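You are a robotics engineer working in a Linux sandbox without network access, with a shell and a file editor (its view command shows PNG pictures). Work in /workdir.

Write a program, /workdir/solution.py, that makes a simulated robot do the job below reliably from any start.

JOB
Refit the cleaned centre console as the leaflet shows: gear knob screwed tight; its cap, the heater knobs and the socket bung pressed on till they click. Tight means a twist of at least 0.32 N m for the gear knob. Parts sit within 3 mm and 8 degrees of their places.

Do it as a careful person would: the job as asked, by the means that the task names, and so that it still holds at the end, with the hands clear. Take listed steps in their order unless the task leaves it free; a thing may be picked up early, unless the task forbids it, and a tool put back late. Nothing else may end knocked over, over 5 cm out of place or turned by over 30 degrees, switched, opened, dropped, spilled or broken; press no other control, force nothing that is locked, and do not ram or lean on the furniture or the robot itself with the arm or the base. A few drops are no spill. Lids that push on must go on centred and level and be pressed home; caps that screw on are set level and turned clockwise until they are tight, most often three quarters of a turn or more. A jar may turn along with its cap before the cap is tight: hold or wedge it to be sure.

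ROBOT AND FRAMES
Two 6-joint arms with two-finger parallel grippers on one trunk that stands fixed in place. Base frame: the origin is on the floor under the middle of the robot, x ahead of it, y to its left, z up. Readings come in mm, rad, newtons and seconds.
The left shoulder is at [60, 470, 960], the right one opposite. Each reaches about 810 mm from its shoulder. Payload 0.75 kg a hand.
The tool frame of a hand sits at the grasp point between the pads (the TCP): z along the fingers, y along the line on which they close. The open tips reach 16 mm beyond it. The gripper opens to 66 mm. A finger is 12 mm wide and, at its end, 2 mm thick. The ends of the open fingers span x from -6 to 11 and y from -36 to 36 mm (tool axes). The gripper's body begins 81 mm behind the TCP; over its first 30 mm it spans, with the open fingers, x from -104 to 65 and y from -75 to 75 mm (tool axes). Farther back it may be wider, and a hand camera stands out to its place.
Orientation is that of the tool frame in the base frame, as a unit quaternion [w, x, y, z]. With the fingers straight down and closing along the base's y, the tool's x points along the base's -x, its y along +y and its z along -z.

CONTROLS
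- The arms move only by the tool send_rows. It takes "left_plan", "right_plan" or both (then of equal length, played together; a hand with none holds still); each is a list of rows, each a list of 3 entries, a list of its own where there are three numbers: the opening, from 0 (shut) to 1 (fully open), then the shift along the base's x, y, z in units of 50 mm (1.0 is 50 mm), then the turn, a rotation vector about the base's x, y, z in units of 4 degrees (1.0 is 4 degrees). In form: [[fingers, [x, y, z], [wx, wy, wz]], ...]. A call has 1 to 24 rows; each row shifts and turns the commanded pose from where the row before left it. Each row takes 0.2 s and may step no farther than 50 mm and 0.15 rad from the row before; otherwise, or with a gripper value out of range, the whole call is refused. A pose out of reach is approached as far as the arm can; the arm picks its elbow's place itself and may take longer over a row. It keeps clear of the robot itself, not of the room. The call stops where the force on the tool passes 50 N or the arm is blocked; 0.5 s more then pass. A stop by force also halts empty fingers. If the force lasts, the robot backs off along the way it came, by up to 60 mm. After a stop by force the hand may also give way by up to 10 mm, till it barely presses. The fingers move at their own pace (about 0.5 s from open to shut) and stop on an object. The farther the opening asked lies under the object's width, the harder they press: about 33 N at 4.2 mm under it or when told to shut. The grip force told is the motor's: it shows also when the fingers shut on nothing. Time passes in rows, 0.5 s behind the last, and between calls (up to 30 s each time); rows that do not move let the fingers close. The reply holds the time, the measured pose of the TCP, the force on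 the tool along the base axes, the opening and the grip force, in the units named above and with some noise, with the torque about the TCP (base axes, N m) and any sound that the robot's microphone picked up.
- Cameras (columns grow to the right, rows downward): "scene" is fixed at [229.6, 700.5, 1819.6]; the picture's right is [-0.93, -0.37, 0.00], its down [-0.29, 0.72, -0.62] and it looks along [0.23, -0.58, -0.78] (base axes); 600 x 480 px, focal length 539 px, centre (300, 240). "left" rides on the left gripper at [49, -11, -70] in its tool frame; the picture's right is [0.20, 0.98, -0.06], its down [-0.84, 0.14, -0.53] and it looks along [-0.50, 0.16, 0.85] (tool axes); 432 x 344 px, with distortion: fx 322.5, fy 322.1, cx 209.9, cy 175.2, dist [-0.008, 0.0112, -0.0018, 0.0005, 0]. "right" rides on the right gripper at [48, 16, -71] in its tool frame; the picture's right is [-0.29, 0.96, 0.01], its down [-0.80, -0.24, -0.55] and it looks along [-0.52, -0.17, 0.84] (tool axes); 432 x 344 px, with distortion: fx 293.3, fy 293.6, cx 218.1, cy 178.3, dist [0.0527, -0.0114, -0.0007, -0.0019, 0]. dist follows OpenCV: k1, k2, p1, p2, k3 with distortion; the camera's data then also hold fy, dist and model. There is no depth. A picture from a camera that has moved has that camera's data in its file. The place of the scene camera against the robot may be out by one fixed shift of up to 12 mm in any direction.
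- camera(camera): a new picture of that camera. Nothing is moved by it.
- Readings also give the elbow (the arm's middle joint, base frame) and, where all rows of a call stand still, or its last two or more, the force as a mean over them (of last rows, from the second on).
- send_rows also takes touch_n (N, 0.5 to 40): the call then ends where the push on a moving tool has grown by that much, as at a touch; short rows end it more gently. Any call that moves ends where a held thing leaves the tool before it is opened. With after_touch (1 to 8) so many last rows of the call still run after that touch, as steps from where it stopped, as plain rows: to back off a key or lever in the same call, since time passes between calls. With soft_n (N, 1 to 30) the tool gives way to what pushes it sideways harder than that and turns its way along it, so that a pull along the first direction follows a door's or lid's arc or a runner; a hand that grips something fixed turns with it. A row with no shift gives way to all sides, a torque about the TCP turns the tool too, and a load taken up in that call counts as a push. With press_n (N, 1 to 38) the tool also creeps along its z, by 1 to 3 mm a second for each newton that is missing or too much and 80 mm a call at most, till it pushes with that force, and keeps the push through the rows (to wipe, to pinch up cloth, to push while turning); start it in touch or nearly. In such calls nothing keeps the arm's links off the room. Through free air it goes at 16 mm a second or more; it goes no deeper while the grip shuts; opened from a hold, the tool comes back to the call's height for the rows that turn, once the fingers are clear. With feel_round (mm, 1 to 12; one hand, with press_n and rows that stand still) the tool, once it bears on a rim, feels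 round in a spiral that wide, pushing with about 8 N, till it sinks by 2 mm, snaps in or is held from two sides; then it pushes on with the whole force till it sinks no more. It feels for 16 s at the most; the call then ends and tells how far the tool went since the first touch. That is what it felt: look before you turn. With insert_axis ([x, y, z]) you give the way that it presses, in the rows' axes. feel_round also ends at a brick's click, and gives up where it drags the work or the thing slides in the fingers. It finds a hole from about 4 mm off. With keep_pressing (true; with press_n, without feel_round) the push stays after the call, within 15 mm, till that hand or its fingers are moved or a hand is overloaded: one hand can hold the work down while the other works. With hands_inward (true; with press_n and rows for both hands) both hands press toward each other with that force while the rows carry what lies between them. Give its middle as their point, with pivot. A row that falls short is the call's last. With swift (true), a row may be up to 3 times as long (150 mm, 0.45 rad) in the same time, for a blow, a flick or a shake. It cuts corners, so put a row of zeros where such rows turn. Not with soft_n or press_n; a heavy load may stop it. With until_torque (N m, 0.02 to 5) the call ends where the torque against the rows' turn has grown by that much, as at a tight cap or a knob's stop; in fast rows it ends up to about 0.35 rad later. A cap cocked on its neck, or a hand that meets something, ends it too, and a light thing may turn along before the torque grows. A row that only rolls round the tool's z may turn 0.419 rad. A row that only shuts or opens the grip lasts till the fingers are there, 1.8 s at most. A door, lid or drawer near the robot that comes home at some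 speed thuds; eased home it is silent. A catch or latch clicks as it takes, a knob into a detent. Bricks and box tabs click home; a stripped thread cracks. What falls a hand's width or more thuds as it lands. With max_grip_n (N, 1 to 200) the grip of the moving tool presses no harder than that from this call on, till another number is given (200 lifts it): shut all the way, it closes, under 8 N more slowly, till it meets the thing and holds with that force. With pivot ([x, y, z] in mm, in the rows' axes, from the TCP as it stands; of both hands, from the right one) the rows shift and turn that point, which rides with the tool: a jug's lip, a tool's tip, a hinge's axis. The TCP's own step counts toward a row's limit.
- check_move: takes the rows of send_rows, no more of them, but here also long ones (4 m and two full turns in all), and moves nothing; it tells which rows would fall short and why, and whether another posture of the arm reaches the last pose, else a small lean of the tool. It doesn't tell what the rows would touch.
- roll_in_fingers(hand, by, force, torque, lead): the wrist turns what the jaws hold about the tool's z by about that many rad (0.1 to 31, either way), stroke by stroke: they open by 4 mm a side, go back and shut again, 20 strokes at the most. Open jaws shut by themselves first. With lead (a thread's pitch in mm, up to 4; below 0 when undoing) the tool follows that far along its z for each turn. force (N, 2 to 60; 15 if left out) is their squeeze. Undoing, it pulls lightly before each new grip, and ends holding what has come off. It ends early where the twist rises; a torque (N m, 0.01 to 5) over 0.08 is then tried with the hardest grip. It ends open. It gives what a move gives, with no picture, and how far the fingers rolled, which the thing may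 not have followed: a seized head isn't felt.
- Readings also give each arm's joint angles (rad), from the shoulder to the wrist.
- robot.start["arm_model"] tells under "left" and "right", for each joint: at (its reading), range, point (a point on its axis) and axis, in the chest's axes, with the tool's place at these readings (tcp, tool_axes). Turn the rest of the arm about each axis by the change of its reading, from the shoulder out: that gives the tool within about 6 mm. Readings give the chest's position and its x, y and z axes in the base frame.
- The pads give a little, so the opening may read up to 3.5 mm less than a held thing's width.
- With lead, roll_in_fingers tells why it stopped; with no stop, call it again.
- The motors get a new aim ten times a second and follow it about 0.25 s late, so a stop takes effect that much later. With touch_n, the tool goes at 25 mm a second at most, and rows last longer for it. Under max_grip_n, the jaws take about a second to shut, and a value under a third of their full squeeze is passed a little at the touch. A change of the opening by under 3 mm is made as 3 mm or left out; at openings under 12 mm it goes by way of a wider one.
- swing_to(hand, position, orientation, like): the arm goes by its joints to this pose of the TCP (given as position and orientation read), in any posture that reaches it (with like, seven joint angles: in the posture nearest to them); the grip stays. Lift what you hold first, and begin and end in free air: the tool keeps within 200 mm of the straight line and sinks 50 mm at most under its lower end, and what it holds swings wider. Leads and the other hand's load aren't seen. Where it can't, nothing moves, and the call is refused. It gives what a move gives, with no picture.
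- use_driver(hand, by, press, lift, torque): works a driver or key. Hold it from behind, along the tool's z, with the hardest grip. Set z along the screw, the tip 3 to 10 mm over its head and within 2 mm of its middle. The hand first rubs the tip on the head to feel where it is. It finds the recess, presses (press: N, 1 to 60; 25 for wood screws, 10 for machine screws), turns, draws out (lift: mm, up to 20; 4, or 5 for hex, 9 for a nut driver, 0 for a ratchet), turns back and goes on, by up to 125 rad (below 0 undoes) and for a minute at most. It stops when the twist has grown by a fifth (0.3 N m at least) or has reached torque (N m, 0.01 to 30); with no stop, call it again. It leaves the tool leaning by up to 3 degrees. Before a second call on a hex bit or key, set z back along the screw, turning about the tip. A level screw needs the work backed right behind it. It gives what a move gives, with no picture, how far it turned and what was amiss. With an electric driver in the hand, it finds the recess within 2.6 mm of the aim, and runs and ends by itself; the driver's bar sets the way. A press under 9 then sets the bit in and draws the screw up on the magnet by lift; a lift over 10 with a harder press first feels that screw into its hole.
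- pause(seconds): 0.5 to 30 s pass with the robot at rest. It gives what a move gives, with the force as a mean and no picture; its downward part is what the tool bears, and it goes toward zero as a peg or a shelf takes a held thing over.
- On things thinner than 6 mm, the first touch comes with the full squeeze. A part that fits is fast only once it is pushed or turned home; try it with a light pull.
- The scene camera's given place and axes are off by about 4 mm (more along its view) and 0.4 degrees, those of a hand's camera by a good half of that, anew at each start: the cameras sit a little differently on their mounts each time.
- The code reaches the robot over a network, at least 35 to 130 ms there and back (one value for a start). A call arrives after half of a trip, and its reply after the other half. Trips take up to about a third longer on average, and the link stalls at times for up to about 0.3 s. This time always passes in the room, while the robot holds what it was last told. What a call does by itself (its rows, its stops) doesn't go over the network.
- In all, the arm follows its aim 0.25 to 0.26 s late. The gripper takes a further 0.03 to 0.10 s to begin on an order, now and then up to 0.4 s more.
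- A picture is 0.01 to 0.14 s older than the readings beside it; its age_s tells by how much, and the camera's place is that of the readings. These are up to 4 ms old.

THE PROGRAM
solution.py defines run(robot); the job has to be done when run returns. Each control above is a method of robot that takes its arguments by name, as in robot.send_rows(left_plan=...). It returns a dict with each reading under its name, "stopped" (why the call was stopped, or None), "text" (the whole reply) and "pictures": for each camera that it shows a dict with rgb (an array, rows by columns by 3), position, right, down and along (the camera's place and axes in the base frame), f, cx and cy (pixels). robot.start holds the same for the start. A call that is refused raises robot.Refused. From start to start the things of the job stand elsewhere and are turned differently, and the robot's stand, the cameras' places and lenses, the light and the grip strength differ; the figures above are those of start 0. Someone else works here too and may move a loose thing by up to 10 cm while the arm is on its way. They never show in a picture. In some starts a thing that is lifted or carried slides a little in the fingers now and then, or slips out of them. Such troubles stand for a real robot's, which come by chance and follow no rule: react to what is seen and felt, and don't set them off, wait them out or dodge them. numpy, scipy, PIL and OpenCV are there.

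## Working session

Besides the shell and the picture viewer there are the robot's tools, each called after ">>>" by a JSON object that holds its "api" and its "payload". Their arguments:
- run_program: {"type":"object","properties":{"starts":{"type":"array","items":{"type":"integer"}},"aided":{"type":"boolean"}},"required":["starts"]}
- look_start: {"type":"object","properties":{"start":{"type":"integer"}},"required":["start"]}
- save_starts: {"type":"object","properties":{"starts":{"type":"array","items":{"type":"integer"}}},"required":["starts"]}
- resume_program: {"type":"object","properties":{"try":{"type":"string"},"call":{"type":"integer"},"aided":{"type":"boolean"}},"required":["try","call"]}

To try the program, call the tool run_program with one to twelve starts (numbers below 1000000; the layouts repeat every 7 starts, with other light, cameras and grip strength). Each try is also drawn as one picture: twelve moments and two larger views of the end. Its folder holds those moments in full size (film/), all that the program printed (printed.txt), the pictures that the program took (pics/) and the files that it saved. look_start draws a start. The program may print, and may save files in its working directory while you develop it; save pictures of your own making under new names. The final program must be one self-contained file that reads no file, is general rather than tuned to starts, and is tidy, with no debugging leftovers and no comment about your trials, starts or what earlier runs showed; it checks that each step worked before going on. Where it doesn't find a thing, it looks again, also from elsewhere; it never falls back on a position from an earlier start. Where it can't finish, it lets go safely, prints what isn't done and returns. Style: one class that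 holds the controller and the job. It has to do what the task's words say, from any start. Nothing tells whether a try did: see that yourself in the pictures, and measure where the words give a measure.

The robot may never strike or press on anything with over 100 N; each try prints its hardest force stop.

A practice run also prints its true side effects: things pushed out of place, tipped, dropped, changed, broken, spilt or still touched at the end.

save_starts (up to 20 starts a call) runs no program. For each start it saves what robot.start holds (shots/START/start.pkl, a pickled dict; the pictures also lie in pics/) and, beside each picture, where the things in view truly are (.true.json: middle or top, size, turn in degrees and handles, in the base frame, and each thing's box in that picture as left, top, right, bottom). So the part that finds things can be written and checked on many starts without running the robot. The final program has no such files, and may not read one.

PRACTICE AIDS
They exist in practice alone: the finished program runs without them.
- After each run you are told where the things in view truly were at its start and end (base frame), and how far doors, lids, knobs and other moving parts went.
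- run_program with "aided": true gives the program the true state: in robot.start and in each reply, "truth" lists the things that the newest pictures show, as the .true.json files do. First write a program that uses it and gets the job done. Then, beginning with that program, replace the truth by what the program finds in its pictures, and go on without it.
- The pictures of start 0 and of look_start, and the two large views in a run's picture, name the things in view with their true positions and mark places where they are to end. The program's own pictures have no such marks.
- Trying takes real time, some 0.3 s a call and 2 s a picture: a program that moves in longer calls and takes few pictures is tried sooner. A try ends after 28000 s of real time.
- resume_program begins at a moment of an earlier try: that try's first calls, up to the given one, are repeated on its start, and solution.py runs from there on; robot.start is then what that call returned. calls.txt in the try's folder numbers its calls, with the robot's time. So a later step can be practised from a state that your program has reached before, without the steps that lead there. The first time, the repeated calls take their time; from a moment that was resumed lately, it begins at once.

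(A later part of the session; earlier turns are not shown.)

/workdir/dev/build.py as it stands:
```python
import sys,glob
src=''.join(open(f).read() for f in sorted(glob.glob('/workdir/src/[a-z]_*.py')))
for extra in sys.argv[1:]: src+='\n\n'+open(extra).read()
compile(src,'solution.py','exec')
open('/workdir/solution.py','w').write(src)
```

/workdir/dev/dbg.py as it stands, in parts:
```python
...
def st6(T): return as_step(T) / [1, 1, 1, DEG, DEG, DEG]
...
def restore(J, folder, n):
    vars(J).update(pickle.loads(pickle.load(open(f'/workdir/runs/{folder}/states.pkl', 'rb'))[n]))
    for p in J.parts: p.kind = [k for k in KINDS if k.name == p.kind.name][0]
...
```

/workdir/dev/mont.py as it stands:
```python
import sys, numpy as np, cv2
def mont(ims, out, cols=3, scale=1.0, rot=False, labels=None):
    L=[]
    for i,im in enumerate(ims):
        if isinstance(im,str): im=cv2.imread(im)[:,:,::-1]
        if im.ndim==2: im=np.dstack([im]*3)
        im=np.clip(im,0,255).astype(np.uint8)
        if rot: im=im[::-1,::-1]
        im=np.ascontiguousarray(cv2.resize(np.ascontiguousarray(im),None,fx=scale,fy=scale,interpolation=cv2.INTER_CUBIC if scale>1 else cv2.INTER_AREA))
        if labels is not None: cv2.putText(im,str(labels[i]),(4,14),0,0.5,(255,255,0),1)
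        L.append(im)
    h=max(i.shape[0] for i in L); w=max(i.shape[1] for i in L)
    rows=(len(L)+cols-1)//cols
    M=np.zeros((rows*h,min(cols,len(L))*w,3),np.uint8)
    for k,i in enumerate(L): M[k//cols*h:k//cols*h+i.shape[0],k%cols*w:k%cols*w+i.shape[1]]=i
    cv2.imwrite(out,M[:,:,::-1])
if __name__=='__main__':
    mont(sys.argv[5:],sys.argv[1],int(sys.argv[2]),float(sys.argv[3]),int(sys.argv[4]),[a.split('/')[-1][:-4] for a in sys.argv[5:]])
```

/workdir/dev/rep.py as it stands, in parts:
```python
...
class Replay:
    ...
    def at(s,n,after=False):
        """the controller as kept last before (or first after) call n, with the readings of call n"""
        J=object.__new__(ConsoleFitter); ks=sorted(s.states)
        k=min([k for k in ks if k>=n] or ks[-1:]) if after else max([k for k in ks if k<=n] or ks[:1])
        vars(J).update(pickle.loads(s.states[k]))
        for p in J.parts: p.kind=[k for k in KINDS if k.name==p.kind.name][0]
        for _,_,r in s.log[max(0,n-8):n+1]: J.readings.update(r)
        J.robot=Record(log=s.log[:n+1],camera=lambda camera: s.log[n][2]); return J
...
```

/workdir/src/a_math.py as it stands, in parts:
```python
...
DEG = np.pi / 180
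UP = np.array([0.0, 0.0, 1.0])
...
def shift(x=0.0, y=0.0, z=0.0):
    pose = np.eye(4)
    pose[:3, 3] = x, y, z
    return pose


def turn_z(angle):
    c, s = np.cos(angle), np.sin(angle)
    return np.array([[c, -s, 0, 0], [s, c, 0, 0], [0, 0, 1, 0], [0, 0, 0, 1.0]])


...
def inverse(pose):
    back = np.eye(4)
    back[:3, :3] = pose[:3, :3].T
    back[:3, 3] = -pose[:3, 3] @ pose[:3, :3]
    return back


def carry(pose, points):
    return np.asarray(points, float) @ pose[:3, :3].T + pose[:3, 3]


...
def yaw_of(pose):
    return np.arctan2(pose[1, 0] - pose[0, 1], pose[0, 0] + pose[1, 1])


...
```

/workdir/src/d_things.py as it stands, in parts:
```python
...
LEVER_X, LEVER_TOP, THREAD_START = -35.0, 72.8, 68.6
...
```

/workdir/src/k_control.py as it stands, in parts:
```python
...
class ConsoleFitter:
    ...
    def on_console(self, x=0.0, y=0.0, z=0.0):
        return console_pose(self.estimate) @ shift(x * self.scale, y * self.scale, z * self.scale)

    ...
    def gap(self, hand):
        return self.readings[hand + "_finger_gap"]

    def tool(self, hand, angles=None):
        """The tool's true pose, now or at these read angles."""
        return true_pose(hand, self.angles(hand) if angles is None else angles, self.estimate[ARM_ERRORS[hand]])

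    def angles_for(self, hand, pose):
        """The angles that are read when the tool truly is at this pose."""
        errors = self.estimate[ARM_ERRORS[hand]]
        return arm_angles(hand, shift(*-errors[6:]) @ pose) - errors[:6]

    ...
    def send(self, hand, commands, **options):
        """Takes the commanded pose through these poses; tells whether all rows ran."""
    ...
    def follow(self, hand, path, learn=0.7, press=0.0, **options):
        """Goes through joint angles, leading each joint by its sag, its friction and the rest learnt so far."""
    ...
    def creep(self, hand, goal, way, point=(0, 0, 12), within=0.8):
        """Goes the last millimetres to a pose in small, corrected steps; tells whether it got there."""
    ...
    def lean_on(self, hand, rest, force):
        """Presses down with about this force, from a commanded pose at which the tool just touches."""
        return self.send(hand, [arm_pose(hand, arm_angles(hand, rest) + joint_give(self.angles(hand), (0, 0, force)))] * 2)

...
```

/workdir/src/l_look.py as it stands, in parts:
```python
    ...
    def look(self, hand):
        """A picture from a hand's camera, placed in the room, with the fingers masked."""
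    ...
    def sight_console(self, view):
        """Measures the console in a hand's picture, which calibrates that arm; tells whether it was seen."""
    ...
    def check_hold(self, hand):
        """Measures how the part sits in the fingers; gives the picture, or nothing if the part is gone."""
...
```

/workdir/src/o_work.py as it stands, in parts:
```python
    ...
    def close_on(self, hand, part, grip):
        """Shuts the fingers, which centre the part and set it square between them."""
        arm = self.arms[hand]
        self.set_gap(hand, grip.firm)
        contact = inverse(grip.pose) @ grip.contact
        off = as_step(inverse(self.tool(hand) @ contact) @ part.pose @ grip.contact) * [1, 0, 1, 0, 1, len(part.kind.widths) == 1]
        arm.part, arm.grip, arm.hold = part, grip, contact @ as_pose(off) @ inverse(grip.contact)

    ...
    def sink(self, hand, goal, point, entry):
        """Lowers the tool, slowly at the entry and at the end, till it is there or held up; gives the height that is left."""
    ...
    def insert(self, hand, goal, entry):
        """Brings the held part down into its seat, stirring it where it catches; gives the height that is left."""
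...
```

```bash
cd /workdir && sed -n '/PART cup liner 434/,/PART coin/p' runs/020_start1/trace.txt | cut -c1-150 | head -42; cat > tmp/a.py <<'E'
import sys; sys.path.insert(0,'/workdir/dev')
from rep import *
R=Replay('020_start1')
for n in list(range(452,463))+list(range(545,558)):
    J=R.at(n); a=J.arms['right']; print(n,len(R.log[n][1].get('right_plan',[])),st6(inverse(J.on_console(*a.part.seat))@J.tool('right')@a.hold@turn_z(-yaw_of(inverse(J.on_console())@J.tool('right')@a.hold))).round(1)[:5],J.readings['right_force'],J.gap('right'))
E
python tmp/a.py; R=runs/020_start1; python dev/mont.py tmp/m.png 3 0.7 0 $R/o04{4,5}?h.jpg $R/o0466i.jpg $R/o0493i.jpg $R/o0577i.jpg $R/o0719i.jpg
```

```text
PART cup liner 434 clock 614.6
  route 434 right lean 4 cost 1.5 entry 35.3 [ 573.  -213.8  739. ] 0.3s
    measure 438 True [ 0.3  0.5 -0.2 -0.   0.   0. ] 0.85 0.40 0.39 seen 1.00 TRUE-est [-3.3  1.5 -0.5] tilt 0
    creep 445 True 6 -0.3 [-0.1 -0.1 -0. ]
    hold 448 True [ 0.9  0.1  0.   0.5 -0.   0. ] 0.75 0.77 0.77 seen 0.85 gap 36.5/38.1 TRUE-est [-3.2  1.5 -0.5] tilt 1
    hold 451 True [ 0.  -0.  -0.1  0.2  0.2  0. ] 0.66 0.67 0.55 seen 0.85 gap 36.5/38.1 TRUE-est [-0.4 -0.1 -1. ] tilt 0
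    console 451 True [ 0.2 -0.3 -0.1] sup 0.80 n 89 
    creep 454 True 3 -2.9 [-2.1 -1.6  0. ]
    sink 457 3 left 32.1 [0.6 0.4] [ 6.  4. 11.]
    insert 461 left 31.1
    console 466 True [ 0.1 -0.3 -0. ] sup 0.93 n 114 
    inspect 466 30.9 [-0.4  0.5 30.9] lean 1 0.26 0.77 0.60 0.77 0.41 seen 1.00 TRUE-est [-0.9 -0.1 -0.5] tilt 1
    creep 471 True 3 -0.6 [-0.2 -0.7  0. ]
    sink 486 15 left -1.2 [2.1 1.3] [-5. -2.  6.]
    press 489 None dz -8.8 [2. 1. 6.]
    console 493 True [-1.2  3.7 -0. ] sup 0.87 n 87 SLID
    inspect 493 19.0 [-0.3  0.3 19. ] lean 6 0.23 0.57 0.58 0.40 0.49 seen 1.00 TRUE-est [-0.5  0.4 -0.4] tilt 9
    creep 500 True 5 -3.7 [-3.1 -2.   0. ]
    sink 516 16 left -2.9 [0.9 1.4] [ 3.  2. 10.]
    press 519 None dz -11.9 [1. 0. 7.]
    console 523 True [-5.1 23.8  0.1] sup 0.81 n 50 SLID
    inspect 523 0.1 [ 0.4 -0.3  0.1] lean 1 0.56 0.21 0.24 0.13 0.26 seen 1.00 TRUE-est [-0.9 -0.5  2.4] tilt 3
PART cup liner 523 clock 712.7
  route 523 right lean 0 cost 1.3 entry 35.3 [ 475.2 -238.   739.2] 0.4s
    measure 525 True [ 0.2  1.6 -0.  -0.  -0.  -0. ] 0.81 0.42 0.48 seen 1.00 TRUE-est [-3.1  1.4 -0.2] tilt 0
    creep 538 True 12 -2.1 [-0.5 -0.4  0. ]
    hold 541 True [ 0.8  0.2 -0.1  0.3 -0.1 -0. ] 0.78 0.79 0.77 seen 0.83 gap 34.6/38.1 TRUE-est [-2.4  1.  -0.2] tilt 0
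    hold 544 True [ 0.   0.   0.1  0.1  0.5 -0. ] 0.58 0.63 0.49 seen 0.84 gap 34.6/38.1 TRUE-est [-0.7 -0.1 -0.6] tilt 0
    console 544 True [ 0.1 -0.1 -0.1] sup 0.82 n 102 
    creep 550 True 6 -2.4 [0.7 0.  0. ]
    sink 553 3 left 33.2 [ 1.5 -0. ] [ 2.  2. 13.]
    insert 557 left 31.6
    hold 559 True [ 0.  -0.1 -0.1  0.  -0.3 -0. ] 0.54 0.57 0.26 seen 0.84 gap 34.9/38.1 TRUE-est [-0.6  0.9  0. ] tilt 1
    console 559 True [ 0.1  0.2 -0. ] sup 0.80 n 107 
    creep 563 False 4 4.4 [2.2 0.1 0. ]
    sink 568 5 left 32.4 [ 0.3 -0. ] [-5. -3. 16.]
    sink 569 0 left 29.8 [ 1.  -0.1] [-3. -2. 11.]
    insert 572 left 29.3
    console 577 True [-0.  0. -0.] sup 0.85 n 241 
    inspect 577 30.7 [ 0.3 -0.1 30.7] lean 1 0.22 0.68 0.59 0.40 0.57 seen 1.00 TRUE-est [-1.5  0.4 -0.2] tilt 1
    creep 584 True 5 0.7 [-0.2 -0.7  0. ]
    sink 588 4 left 35.9 [-1.4  0.1] [-3. -1. 12.]
452 1 [ 0.7  0.4 41.5  0.3 -0.3] [1.5, 1.6, 3.6] 36.5
453 1 [ 0.8  0.3 40.1  0.4 -0.1] [2.4, 1.5, 3.1] 36.5
454 1 [ 1.  -1.9 35.1 -0.4 -0.3] [-12.3, -6.8, 0.1] 36.5
455 1 [-0.4  0.5 32.7  0.3 -0. ] [3.0, 0.9, 4.0] 36.5
456 1 [-0.4  0.7 32.8  0.4  0.1] [2.2, 0.9, 6.4] 36.5
457 1 [-0.3  1.2 32.3  0.5  0.1] [6.3, 3.8, 10.6] 36.5
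458 9 [-0.3  1.1 32.3  0.4  0.2] [-0.2, -0.5, 8.8] 36.5
459 9 [-0.3  1.4 32.3  0.6  0.1] [0.8, 1.5, 10.2] 36.8
460 9 [-0.3  1.4 32.2  0.7  0.1] [-17.0, -8.3, 7.8] 36.8
461 9 [ 0.   2.1 31.2  0.7  0.1] [8.5, 4.8, 10.0] 36.8
462 1 [ 0.   2.1 31.1  0.7  0.1] [3.4, 2.7, 6.8] 36.8
545 1 [-0.3  1.4 42.6  0.3 -0.1] [1.8, 2.1, 2.6] 34.6
546 1 [-0.4  1.7 40.   0.3 -0.1] [1.4, 1.5, 3.6] 34.6
547 1 [ 0.9  1.  38.6  0.2 -0.3] [1.2, 0.8, 2.5] 34.6
548 1 [ 0.3 -0.7 35.4 -0.4 -0.2] [-3.9, -1.7, 1.9] 34.6
549 1 [ 0.4 -1.1 35.3 -0.5 -0.3] [-4.2, -2.4, 1.0] 34.6
550 1 [ 0.   1.2 35.4  0.1 -0.1] [2.4, 2.6, 2.6] 34.6
551 1 [ 0.2  2.  33.6  0.2 -0.1] [1.3, 1.8, 5.3] 34.6
552 1 [ 0.3  1.9 33.3  0.4  0. ] [4.8, 3.5, 8.9] 34.6
553 1 [ 0.2  1.9 33.2  0.5  0.2] [1.8, 1.9, 12.6] 34.6
554 9 [ 0.4  1.4 32.9  0.4 -0.1] [-2.7, -0.5, 11.3] 34.9
555 9 [ 0.3  0.8 32.4  0.2 -0.1] [-3.0, -1.5, 13.6] 34.9
556 9 [ 0.   0.8 32.3  0.3 -0.1] [-6.0, -2.6, 10.2] 34.9
557 9 [ 0.2  0.7 31.6  0.1 -0.1] [1.5, 1.0, 11.0] 34.9
```

View /workdir/tmp/m.png

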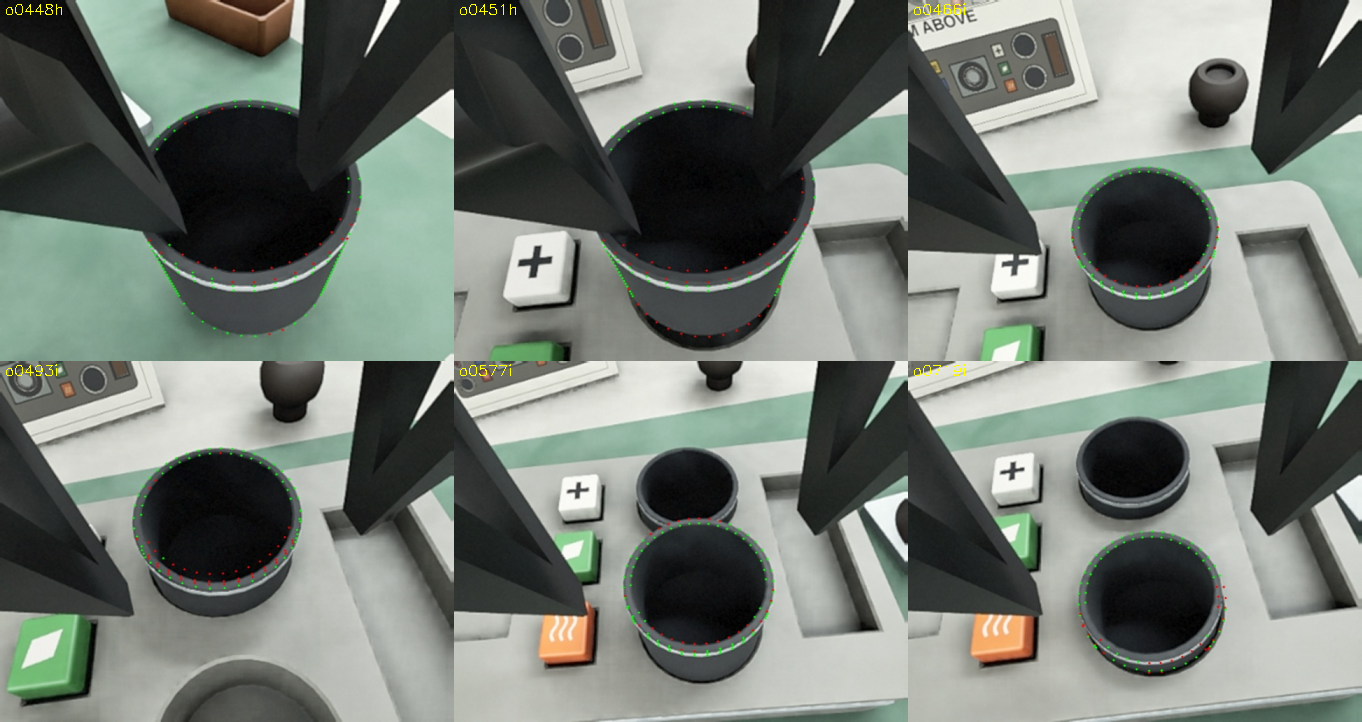

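```bash
cd /workdir && python - <<'E'
import pickle
for f,ns in (('020_start1',(451,466,493,523,544,577,595,612,648,662,681,719)),):
    L=pickle.load(open(f'/workdir/runs/{f}/log.pkl','rb'))
    for n in ns: print(n,[(t['name'][:3],t['yaw'],t['centre'][2]) for t in L[n][2]['truth'] if t['name'] in('cup liner','centre console')])
E
cat > dev/x7.py <<'E'
def main(J, robot):
    restore(J, '020_start1', 450); h = 'right'; a = J.arms[h]; part = a.part
    def show(tag): T = inverse(J.on_console(*part.seat)) @ J.tool(h) @ a.hold; print(tag, T[:3, 3].round(1), '%.0f' % (yaw_of(T) / DEG), J.readings[h + '_force'], J.readings[h + '_ft_torque'][2], J.gap(h))
    J.sight_console(J.check_hold(h)); goal = J.on_console(*part.seat); goal = goal @ turn_z(yaw_of(inverse(goal) @ part.pose)) @ inverse(a.hold); foot = a.hold[:3, 3]
    J.creep(h, shift(z=38) @ goal, -UP, foot); J.sink(h, goal, foot, 35.3); show('sunk')
    for turn in (5, 5, 5, 5, 5, 5, -10, -10, -10):
        c = carry(a.command, foot); J.send(h, [shift(*c) @ turn_z(turn * DEG) @ shift(*-c) @ a.command]); show('twist')
        if J.readings[h + '_force'][2] < 8: left = J.sink(h, goal, foot, 0); show('  sunk')
    rest = a.command
    for f in range(4, 25, 4): J.lean_on(h, rest, f); show('press')
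E
python dev/build.py dev/dbg.py dev/x7.py
```

```text
451 [('cen', -77.0, 789.0), ('cup', -84.0, 754.0), ('cup', -22.0, 810.0)]
466 [('cen', -77.0, 789.0), ('cup', -84.0, 754.0), ('cup', -23.0, 794.0)]
493 [('cen', -78.0, 789.0), ('cup', -84.0, 754.0), ('cup', -33.0, 782.0)]
523 [('cen', -82.0, 789.0), ('cup', -84.0, 754.0), ('cup', -40.0, 766.0)]
544 [('cen', -82.0, 789.0), ('cup', -74.0, 810.0), ('cup', -40.0, 766.0)]
577 [('cen', -82.0, 789.0), ('cup', -74.0, 794.0), ('cup', -40.0, 766.0)]
595 [('cen', -82.0, 789.0), ('cup', -77.0, 781.0), ('cup', -40.0, 766.0)]
612 [('cen', -82.0, 789.0), ('cup', -79.0, 773.0), ('cup', -40.0, 766.0)]
648 [('cen', -81.0, 789.0), ('cup', -79.0, 781.0), ('cup', -39.0, 766.0)]
662 [('cen', -81.0, 789.0), ('cup', -79.0, 778.0), ('cup', -39.0, 766.0)]
681 [('cen', -81.0, 789.0), ('cup', -80.0, 769.0), ('cup', -39.0, 766.0)]
719 [('cen', -80.0, 789.0), ('cup', -79.0, 764.0), ('cup', -38.0, 766.0)]
```

>>> {"api": "resume_program", "payload": {"try": "020_start1", "call": 450, "aided": true}}

```text
start 1: the program ran to its end; ended at 666 s after 28 calls; force stops 0; side effects: console liner1 is still touched; picture: runs/021_start1/film.png
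truly, at the start (base frame, mm): centre console middle [504.0, -127.0, 789.0], turned -76.0 degrees; red switch middle [351.0, 226.0, 743.0], turned -100.0 degrees; blue switch middle [277.0, 12.0, 743.0], turned -88.0 degrees; yellow switch middle [360.0, 342.0, 743.0], turned -91.0 degrees; orange switch middle [253.0, 59.0, 743.0], turned -126.0 degrees; green switch middle [316.0, 84.0, 743.0], turned -124.0 degrees; white switch middle [307.0, 281.0, 743.0], turned -97.0 degrees; cup liner middle [373.0, -375.0, 754.0], turned -84.0 degrees; cup liner middle [423.0, -473.0, 754.0], turned -51.0 degrees; coin holder middle [608.0, -531.0, 744.0], turned -64.0 degrees; gear gaiter middle [548.0, -406.0, 757.0], turned -70.0 degrees; gaiter collar middle [599.0, 325.0, 735.0], turned -51.0 degrees; gear knob middle [723.0, -258.0, 753.0], turned -103.0 degrees; knob cap middle [722.0, -393.0, 738.0], turned -93.0 degrees; heater knob middle [429.0, 133.0, 740.0], turned -87.0 degrees; heater knob middle [446.0, 207.0, 740.0], turned -114.0 degrees
truly, at the end (base frame, mm): centre console middle [508.0, -130.0, 789.0], turned -77.0 degrees; red switch middle [443.0, -32.0, 774.0], turned -77.0 degrees; blue switch middle [483.0, -23.0, 774.0], turned -77.0 degrees; yellow switch middle [524.0, -14.0, 774.0], turned -77.0 degrees; orange switch middle [476.0, -180.0, 774.0], turned -77.0 degrees; green switch middle [517.0, -170.0, 774.0], turned -77.0 degrees; white switch middle [558.0, -161.0, 774.0], turned -77.0 degrees; cup liner middle [373.0, -375.0, 754.0], turned -84.0 degrees; cup liner middle [567.0, -223.0, 774.0], turned -23.0 degrees; coin holder middle [608.0, -531.0, 744.0], turned -64.0 degrees; gear gaiter middle [548.0, -406.0, 757.0],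 turned -70.0 degrees; gaiter collar middle [599.0, 325.0, 735.0], turned -51.0 degrees; gear knob middle [723.0, -258.0, 753.0], turned -103.0 degrees; knob cap middle [722.0, -393.0, 738.0], turned -93.0 degrees; heater knob middle [423.0, 20.0, 785.0], turned -86.0 degrees; heater knob middle [519.0, 42.0, 785.0], turned -40.0 degrees
sunk [-0.6  1.2 32.5] 30 [7.7, 4.2, 11.1] -0.08 36.5
twist [ 0.4  0.9 32.3] 33 [6.7, 4.6, 10.0] -0.48 36.5
twist [ 0.7  0.8 28.8] 39 [6.2, 3.0, 5.7] -0.21 36.5
  sunk [ 0.7  1.  28.1] 39 [5.4, 2.6, 11.8] -0.09 36.8
twist [ 0.6  1.1 24.7] 43 [1.1, 2.0, 6.2] -0.45 36.8
  sunk [ 0.6  1.2 24.7] 43 [2.8, 1.4, 12.3] -0.38 36.8
twist [ 0.5  1.1 24.3] 47 [-0.6, 0.8, 9.9] -0.85 36.8
twist [ 0.3  1.5 22.9] 52 [3.4, 2.2, 10.2] -0.81 36.8
twist [ 0.3  1.3 22.2] 57 [8.0, 5.1, 10.2] -0.79 36.8
twist [-0.3  0.9 21.8] 51 [3.8, 0.4, 7.1] 0.8 36.8
  sunk [-0.1  0.9 21.6] 51 [6.2, 1.8, 11.8] 0.76 36.8
twist [-0.4  0.3 18.8] 41 [-12.2, -6.9, 6.8] 0.79 36.8
  sunk [-0.4  0.4 18.8] 41 [-14.5, -7.3, 11.2] 0.67 36.8
twist [-0.3  1.2 17. ] 31 [-9.0, -4.9, 7.7] 0.84 36.8
  sunk [-0.2  1.3 17. ] 31 [-4.8, -3.3, 11.7] 0.72 36.8
press [-0.1  1.4 16.8] 31 [6.3, 1.5, 16.5] 0.61 36.8
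press [-0.1  1.5 16.9] 31 [1.6, 0.4, 17.7] 0.5 36.8
press [ 0.   1.5 16.9] 31 [-1.2, -1.6, 21.6] 0.45 36.8
press [ 0.1  1.5 16.5] 30 [-7.7, -3.7, 23.7] 0.36 36.8
press [ 0.2  1.3 14.8] 30 [-10.0, -4.9, 24.7] 0.11 36.8
press [ 0.2  0.9 11.6] 29 [-1.7, -1.4, 25.1] 0.15 36.8
real 28s
```

```bash
cd /workdir && cat > dev/x8.py <<'E'
def main(J, robot):
    restore(J, '020_start0', 866); h = 'right'; a = J.arms[h]; knob = J.parts[-2]
    J.sight_console(J.look(h))
    knob.pose = shift(*J.on_console(LEVER_X, 0, 58.3)[:3, 3]); T = J.tool(h)
    grip = J.grip(knob.kind, np.arctan2(-T[0, 1], T[1, 1]), a.grip.lean); print('lean', grip.lean / DEG)
    J.creep(h, knob.pose @ grip.pose, -UP, (3, 0, 3), within=1.2); J.close_on(h, knob, grip)
    axis = carry(J.tool(h) @ a.hold, grip.contact[:3, 3]); T0 = J.tool(h)
    for ang in list(range(10, 51, 10)) + list(range(53, 110, 3)):
        J.follow(h, [J.angles_for(h, shift(*axis) @ turn_z(-ang * DEG) @ shift(*-axis) @ T0)], learn=0, press=4)
        t = {t['name']: t for t in robot.camera(camera=h)['truth']} if ang > 60 else None
        print(ang, '%.1f' % (yaw_of(J.tool(h) @ inverse(T0)) / DEG), J.readings[h + '_force'], J.readings[h + '_ft_torque'], J.sounds, t and (t['gear knob']['yaw'], t['centre console']['yaw']))
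E
python dev/build.py dev/dbg.py dev/x8.py
```

```text
(no output)
```

>>> {"api": "resume_program", "payload": {"try": "020_start0", "call": 866, "aided": true}}

```text
start 0: the program ran to its end; ended at 1288 s after 43 calls; force stops 0; side effects: console knob is still touched; picture: runs/022_start0/film.png
truly, at the start (base frame, mm): centre console middle [547.0, -69.0, 805.0], turned -80.0 degrees; red switch middle [545.0, 271.0, 755.0], turned -105.0 degrees; blue switch middle [446.0, 196.0, 755.0], turned -82.0 degrees; yellow switch middle [451.0, 373.0, 755.0], turned -102.0 degrees; orange switch middle [515.0, 212.0, 755.0], turned -132.0 degrees; green switch middle [519.0, 332.0, 755.0], turned -91.0 degrees; white switch middle [487.0, 259.0, 755.0], turned -85.0 degrees; cup liner middle [488.0, -359.0, 767.0], turned -78.0 degrees; cup liner middle [411.0, -478.0, 767.0], turned -82.0 degrees; coin holder middle [539.0, -497.0, 757.0], turned -74.0 degrees; gear gaiter middle [605.0, -371.0, 771.0], turned -100.0 degrees; gaiter collar middle [746.0, 319.0, 747.0], turned -89.0 degrees; gear knob middle [731.0, -341.0, 766.0], turned -93.0 degrees; knob cap middle [705.0, -502.0, 749.0], turned -100.0 degrees; heater knob middle [642.0, 216.0, 752.0], turned -97.0 degrees; heater knob middle [620.0, 314.0, 752.0], turned -83.0 degrees
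truly, at the end (base frame, mm): centre console middle [548.0, -70.0, 805.0], turned -80.0 degrees; red switch middle [483.0, 42.0, 789.0], turned -81.0 degrees; blue switch middle [527.0, 49.0, 789.0], turned -80.0 degrees; yellow switch middle [572.0, 57.0, 789.0], turned -80.0 degrees; green switch middle [555.0, -114.0, 789.0], turned -80.0 degrees; white switch middle [600.0, -107.0, 789.0], turned -80.0 degrees; cup liner middle [608.0, -174.0, 777.0], turned 8.0 degrees; coin holder middle [578.0, -251.0, 788.0], turned -80.0 degrees; gear gaiter middle [541.0, -32.0, 813.0], turned -80.0 degrees; gaiter collar middle [541.0, -32.0, 847.0], turned -133.0 degrees; gear knob middle [541.0, -32.0, 877.0], turned 171.0 degrees; knob cap middle [705.0, -502.0, 749.0], turned -100.0 degrees; heater knob middle [570.0, 118.0, 801.0], turned -112.0 degrees; heater knob middle [464.0, 100.0, 801.0], turned -113.0 degrees; socket bung middle [517.0, 109.0, 789.0], turned -131.0 degrees; leaflet middle [906.0, -154.0, 880.0], turned -93.0 degrees
lean 44.0
10 -8.9 [11.2, 5.2, 1.2] [0.18, -0.28, 0.18]  None
20 -19.0 [10.2, 4.3, 1.2] [-0.01, -0.13, 0.19]  None
30 -29.4 [9.1, 3.7, 1.1] [0.08, -0.06, 0.17]  None
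40 -39.0 [8.0, 3.9, 2.0] [-0.27, -0.01, 0.18]  None
50 -49.6 [7.9, 5.6, 1.5] [-0.22, 0.13, 0.14]  None
53 -52.3 [8.2, 4.8, 0.9] [-0.2, 0.01, 0.15]  None
56 -55.5 [6.0, 3.6, 0.8] [-0.14, -0.05, 0.17]  None
59 -58.5 [3.6, 2.4, -0.1] [0.07, -0.08, 0.22]  None
62 -61.6 [3.1, 0.3, -3.0] [0.1, -0.13, 0.33]  (-165.0, -80.0)
65 -64.8 [-11.4, -14.3, 6.6] [0.28, 0.17, 0.4]  (-168.0, -80.0)
68 -67.8 [-11.7, -15.6, 7.7] [0.39, 0.08, 0.58]  (-171.0, -80.0)
71 -70.7 [-11.3, -13.9, 7.7] [0.3, 0.22, 0.72]  (-174.0, -80.0)
74 -73.5 [-7.8, -12.8, 6.2] [0.25, 0.16, 0.87]  (-177.0, -80.0)
77 -76.3 [-7.8, -11.7, 5.3] [0.15, 0.14, 0.99]  (-179.0, -80.0)
80 -78.9 [-7.0, -12.9, 5.5] [0.09, 0.11, 1.09]  (180.0, -80.0)
83 -81.8 [-7.8, -12.9, 6.3] [-0.19, 0.11, 1.27]  (178.0, -80.0)
86 -84.4 [-6.2, -12.2, 4.7] [-0.13, 0.08, 1.41]  (176.0, -80.0)
89 -87.0 [-6.8, -12.0, 4.6] [-0.22, 0.03, 1.58]  (174.0, -80.0)
92 -89.9 [-6.9, -13.2, 3.5] [-0.15, -0.06, 1.73]  (173.0, -80.0)
95 -92.9 [-3.6, -11.3, 2.5] [-0.28, -0.18, 1.4]  (172.0, -80.0)
98 -96.0 [-2.6, -10.3, 2.5] [-0.4, -0.01, 1.25]  (172.0, -80.0)
101 -99.0 [-1.0, -10.2, 1.3] [-0.09, -0.02, 1.54]  (172.0, -80.0)
104 -101.7 [0.2, -10.4, 1.2] [-0.16, -0.01, 1.78]  (172.0, -80.0)
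107 -105.1 [-2.5, -12.2, 1.7] [-0.13, -0.21, 1.85]  (171.0, -80.0)
real 51s
```

```bash
cd /workdir && ls && wc -l src/* dev/* && cat dev/build.py && cat src/a_math.py src/b_shapes.py
```

```text
dev
o0092m.jpg
o0113m.jpg
o0148m.jpg
o0286m.jpg
o0319m.jpg
o0354m.jpg
o0675m.jpg
pics
runs
shots
solution.py
src
start0
tmp
   106 src/a_math.py
   160 src/b_shapes.py
   246 src/c_vision.py
   135 src/d_things.py
   136 src/e_arm.py
   201 src/k_control.py
   136 src/l_look.py
    76 src/m_plan.py
   192 src/n_survey.py
   224 src/o_work.py
    55 dev/base.py
     5 dev/build.py
    99 dev/dbg.py
     5 dev/ed.py
    50 dev/geo.py
    26 dev/lib.py
    18 dev/mont.py
    27 dev/rep.py
    30 dev/sm.py
    78 dev/x1.py
     6 dev/x2.py
    24 dev/x3.py
    31 dev/x4.py
    14 dev/x5.py
    15 dev/x6.py
    10 dev/x7.py
    11 dev/x8.py
  2116 total
import sys,glob
src=''.join(open(f).read() for f in sorted(glob.glob('/workdir/src/[a-z]_*.py')))
for extra in sys.argv[1:]: src+='\n\n'+open(extra).read()
compile(src,'solution.py','exec')
open('/workdir/solution.py','w').write(src)
import itertools
from types import SimpleNamespace as Record

import cv2
import numpy as np
from scipy.spatial import ConvexHull
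from scipy.spatial.transform import Rotation

# ---------------------------------------------------------------- poses (4 x 4, mm and rad)

DEG = np.pi / 180
UP = np.array([0.0, 0.0, 1.0])
FINGERS_DOWN = np.diag([-1.0, 1.0, -1.0, 1.0])
norm = np.linalg.norm


def shift(x=0.0, y=0.0, z=0.0):
    pose = np.eye(4)
    pose[:3, 3] = x, y, z
    return pose


def turn_z(angle):
    c, s = np.cos(angle), np.sin(angle)
    return np.array([[c, -s, 0, 0], [s, c, 0, 0], [0, 0, 1, 0], [0, 0, 0, 1.0]])


def turn_y(angle):
    c, s = np.cos(angle), np.sin(angle)
    return np.array([[c, 0, s, 0], [0, 1, 0, 0], [-s, 0, c, 0], [0, 0, 0, 1.0]])


def as_pose(step):
    """The pose given by a shift and a rotation vector."""
    pose = shift(*step[:3])
    pose[:3, :3] = cv2.Rodrigues(np.array(step[3:6], float))[0]
    return pose


def as_step(pose):
    """The shift and the rotation vector of a pose."""
    m = pose[:3, :3]
    axis = np.array([m[2, 1] - m[1, 2], m[0, 2] - m[2, 0], m[1, 0] - m[0, 1]]) / 2
    sine, cosine = norm(axis), (np.trace(m) - 1) / 2
    if cosine < -0.9:
        return np.concatenate([pose[:3, 3], Rotation.from_matrix(m).as_rotvec()])
    return np.concatenate([pose[:3, 3], axis * (np.arctan2(sine, cosine) / sine if sine > 1e-9 else 1.0)])


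def inverse(pose):
    back = np.eye(4)
    back[:3, :3] = pose[:3, :3].T
    back[:3, 3] = -pose[:3, 3] @ pose[:3, :3]
    return back


def carry(pose, points):
    return np.asarray(points, float) @ pose[:3, :3].T + pose[:3, 3]


def adjoint(pose):
    """Takes a small step in the pose's own frame to the same step in the outer frame."""
    m = np.zeros((6, 6))
    m[:3, :3] = m[3:, 3:] = pose[:3, :3]
    m[:3, 3:] = np.cross(pose[:3, 3], pose[:3, :3].T).T
    return m


def blend(first, second, share):
    """The pose that share of the straight way from the first to the second."""
    return first @ as_pose(as_step(inverse(first) @ second) * share)


def yaw_of(pose):
    return np.arctan2(pose[1, 0] - pose[0, 1], pose[0, 0] + pose[1, 1])


def lean_of(pose):
    return np.arccos(np.clip(pose[2, 2], -1, 1))


def wrap(angle, period=2 * np.pi):
    return (angle + period / 2) % period - period / 2


def unit(vectors):
    return vectors / np.maximum(norm(vectors, axis=-1, keepdims=True), 1e-9)


def spread(*sigmas):
    """Covariance from three deviations in mm and three in degrees."""
    return np.diag((np.array(sigmas, float) * [1, 1, 1, DEG, DEG, DEG]) ** 2)


def grid(middle, half, pitch):
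    """Level points in a rectangle round a middle."""
    x, y = np.meshgrid(*(np.arange(-reach, reach + 0.1, pitch) for reach in half))
    return np.column_stack([x.ravel(), y.ravel(), 0 * x.ravel()]) + middle


def depth_inside(area, points):
    """How far points lie inside the hull of an area's points, seen from above."""
    sides = ConvexHull(area[:, :2]).equations
    return -(points[:, :2] @ sides[:, :2].T + sides[:, 2]).max(1)


# ---------------------------------------------------------------- outlines
# An edge row holds a point, its tangent, the brighter side (1: left of the tangent, -1: right, 0: either)
# and a weight. Loops run anticlockwise seen from above, so their left is their inside.

def edge_rows(points, tangents, bright=0, weight=1.0):
    rows = np.empty((len(points), 8))
    rows[:, :3], rows[:, 3:6], rows[:, 6], rows[:, 7] = points, tangents, bright, weight
    return rows


def line(start, end, pitch=2.0, **style):
    start, end = np.array(start, float), np.array(end, float)
    count = max(2, round(norm(end - start) / pitch))
    return edge_rows(start + np.outer((np.arange(count) + 0.5) / count, end - start), unit(end - start), **style)


def polygon(corners, pitch, **style):
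    return np.vstack([line((*start, 0), (*end, 0), pitch, **style) for start, end in zip(corners, corners[1:] + corners[:1])])


def circle(x, y, z, radius, count=40, **style):
    angle = (np.arange(count) + 0.5) * 2 * np.pi / count
    c, s = np.cos(angle), np.sin(angle)
    return edge_rows(np.column_stack([x + radius * c, y + radius * s, 0 * c + z]), np.column_stack([-s, c, 0 * c]), **style)


def oblong(x, y, z, half_x, half_y, corner=0.0, pitch=2.0, **style):
    """A rectangle whose corners are rounded or, if they are small, left out."""
    a, b = half_x - corner, half_y - corner
    ends = (((half_x, -b), (half_x, b)), ((a, half_y), (-a, half_y)), ((-half_x, b), (-half_x, -b)), ((-a, -half_y), (a, -half_y)))
    rows = [line((*start, 0), (*end, 0), pitch, **style) for start, end in ends]
    if corner > 3:
        arcs = circle(0, 0, 0, corner, 4 * max(1, round(1.5 * corner / pitch)), **style)
        arcs[:, :2] += np.sign(arcs[:, :2]) * [a, b]
        rows.append(arcs)
    rows = np.vstack(rows)
    rows[:, :3] += x, y, z
    return rows


def outward(loop):
    return np.column_stack([loop[:, 4], -loop[:, 3], np.zeros(len(loop))])


def slant(loop, eye):
    """For each point of a level loop, how far the eye is outside it for each mm that it is above."""
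    sight = eye - loop[:, :3]
    return (sight * outward(loop)).sum(1) / np.maximum(sight[:, 2], 1e-3)


def rod_sides(x, y, low, high, radius, eye, **style):
    """The two sides of an upright cylinder as seen from the eye."""
    towards = np.arctan2(eye[1] - y, eye[0] - x)
    half = np.arccos(min(radius / max(np.hypot(eye[0] - x, eye[1] - y), 1e-6), 1))
    (x0, y0), (x1, y1) = ((x + radius * np.cos(a), y + radius * np.sin(a)) for a in (towards + half, towards - half))
    return np.vstack([line((x0, y0, low), (x0, y0, high), **style), line((x1, y1, high), (x1, y1, low), **style)])


def finger_outline(gap):
    """The outline of both fingers in the tool's frame, as the hand's camera sees it."""
    lines = (((-14.5, 3.46, -20), (-3.15, 0.33, 12)), ((-0.95, -0.07, 16), (5.25, -0.07, 16)),
             ((8.66, 3.25, 13), (13.53, 13.74, -11)))
    return np.vstack([line(*((x, side * (gap / 2 + y), z) for x, y, z in ends), pitch=1.2, bright=side)
                      for side in (-1, 1) for ends in lines])


def finger_hulls(gap):
    """Convex pieces in the tool's frame that cover the fingers and their feet."""
    finger = [(-1.73, 0, 16), (8.05, 0, 16), (8.05, 1.95, 16), (-1.73, 1.95, 16), (-31, 8, -66), (-31, 38, -66),
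              (19, 5.2, -38), (19, 25.6, -38), (19, 8, -66), (19, 38, -66)]
    foot = [(x, y, z) for x, z in ((14, -28), (22, -33), (26, -43), (26, -62), (0, -62)) for y in (6.5, 30)]
    return [(np.array(piece, float) + [0, gap / 2, 0]) * [1, side, 1] for side in (-1, 1) for piece in (finger, foot)]


def make_solid(half_x, half_y, *profile):
    """A profile of (radius, height, shade of the next face) swept round a rectangle, which may be a point.

    The profile runs outward along the bottom, up the outside and inward over the top.
    """
    table = np.array(profile, float)
    corners, shade = table[:, :2], table[:-1, 2]
    run = unit(np.diff(corners, axis=0))
    if half_x:
        ring = oblong(0, 0, 0, half_x, half_y, min(half_x / 6, 2), (half_x + half_y) / 11)
    else:
        ring = circle(0, 0, 0, 0)
    section = np.zeros((260, 260), np.uint8)
    cv2.fillPoly(section, [np.rint((np.where(corners == 0, [-2, 0], corners) + 2) * 64).astype(np.int32)], 1, shift=4)
    return Record(core=np.array([half_x, half_y], float), corners=corners, shade=shade, ring=ring,
                  normals=np.column_stack([run[:, 1], -run[:, 0]]), section=cv2.erode(section, np.ones((3, 3))))


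def swept(solid, corners):
    """Points all round a solid for each (radius, height)."""
    return solid.ring[:, :3] + corners[:, None, :1] * outward(solid.ring) + corners[:, None, 1:] * UP


def pierces(solid, points, directions):
    """Whether rays from points pass through a solid."""
    path = points[:, None] + np.geomspace(0.8, 70, 22)[:, None] * directions[:, None]
    radius = norm(np.maximum(np.abs(path[..., :2]) - solid.core, 0), axis=-1)
    cell = np.clip(np.rint((np.stack([path[..., 2], radius]) + 2) * 4), 0, 259).astype(int)
    return solid.section[cell[0], cell[1]].any(1)


def solid_rings(solid, eye):
    """The level edges of a solid that show from the eye: rims, creases and changes of shade."""
    points = swept(solid, solid.corners[1:-1])
    sight = unit(eye - points)
    sight = np.stack([(sight * outward(solid.ring)).sum(-1), sight[..., 2]], -1)
    lower, upper = solid.normals[:-1, None], solid.normals[1:, None]
    lower_shows, upper_shows = (sight * lower).sum(-1), (sight * upper).sum(-1)
    bend = np.arctan2(lower[..., 0] * upper[..., 1] - lower[..., 1] * upper[..., 0], (lower * upper).sum(-1))
    step = np.diff(solid.shade)[:, None]
    rim = (lower_shows * upper_shows < 0) & (bend > 0)
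    both = np.minimum(lower_shows, upper_shows) > 0.12
    painted = both & (np.abs(step) > 0.2)
    crease = both & ~painted & (np.abs(bend) > 40 * DEG)
    rows = np.empty(points.shape[:2] + (8,))
    rows[..., :3], rows[..., 3:6] = points, solid.ring[:, 3:6]
    rows[..., 6] = np.sign(np.where(rim, upper_shows, np.where(painted, step, upper[..., 1] - lower[..., 1])))
    rows[..., 7] = np.where(crease, 0.3 * np.abs(bend), 1.0)
    shade = np.where(upper_shows > 0, solid.shade[1:, None], solid.shade[:-1, None])
    return rows[painted | crease], rows[rim], shade[rim]


def solid_sides(solid, eye):
    """The outline of a solid's flanks, with the solid to the left, and their shades."""
    rows, shades = [np.empty((0, 8))], []
    for low, high, (out, up), shade in zip(solid.corners, solid.corners[1:], solid.normals, solid.shade):
        if out < 0.3 or high[1] - low[1] < 3:
            continue
        for signs in ((1, 1), (-1, 1), (-1, -1), (1, -1)) if solid.core[0] else ((0, 0),):
            x, y = solid.core * signs
            cosine = (low[0] - up * (eye[2] - low[1]) / out) / max(np.hypot(eye[0] - x, eye[1] - y), 1e-6)
            for side in (1, -1) if abs(cosine) < 1 else ():
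                angle = np.arctan2(eye[1] - y, eye[0] - x) + side * np.arccos(cosine)
                c, s = np.cos(angle), np.sin(angle)
                if c * signs[0] >= 0 and s * signs[1] >= 0:
                    rows.append(line(*((x + r * c, y + r * s, z) for r, z in (low, high)[::side]), pitch=2.5))
                    shades += [shade] * len(rows[-1])
    return np.vstack(rows), shades


def solids_outline(solids, eye):
    """All edges of a part that show from the eye."""
    rows = []
    for solid in solids:
        inner, rims, rim_shades = solid_rings(solid, eye)
        sides, side_shades = solid_sides(solid, eye)
        outer, dark = np.vstack([rims, sides]), np.concatenate([rim_shades, side_shades]) < 0.25
        backed = pierces(solid, outer[:, :3], unit(outer[:, :3] - eye))
        outer[:, 6] *= np.where(backed, 1, -1.0 * dark)
        outer[:, 7] *= np.where(backed & dark, 0.4, 1)
        rows += [inner, outer]
    rows = np.vstack(rows)
    sight = unit(eye - rows[:, :3])
    return rows[~np.any([pierces(solid, rows[:, :3], sight) for solid in solids], axis=0)]
```

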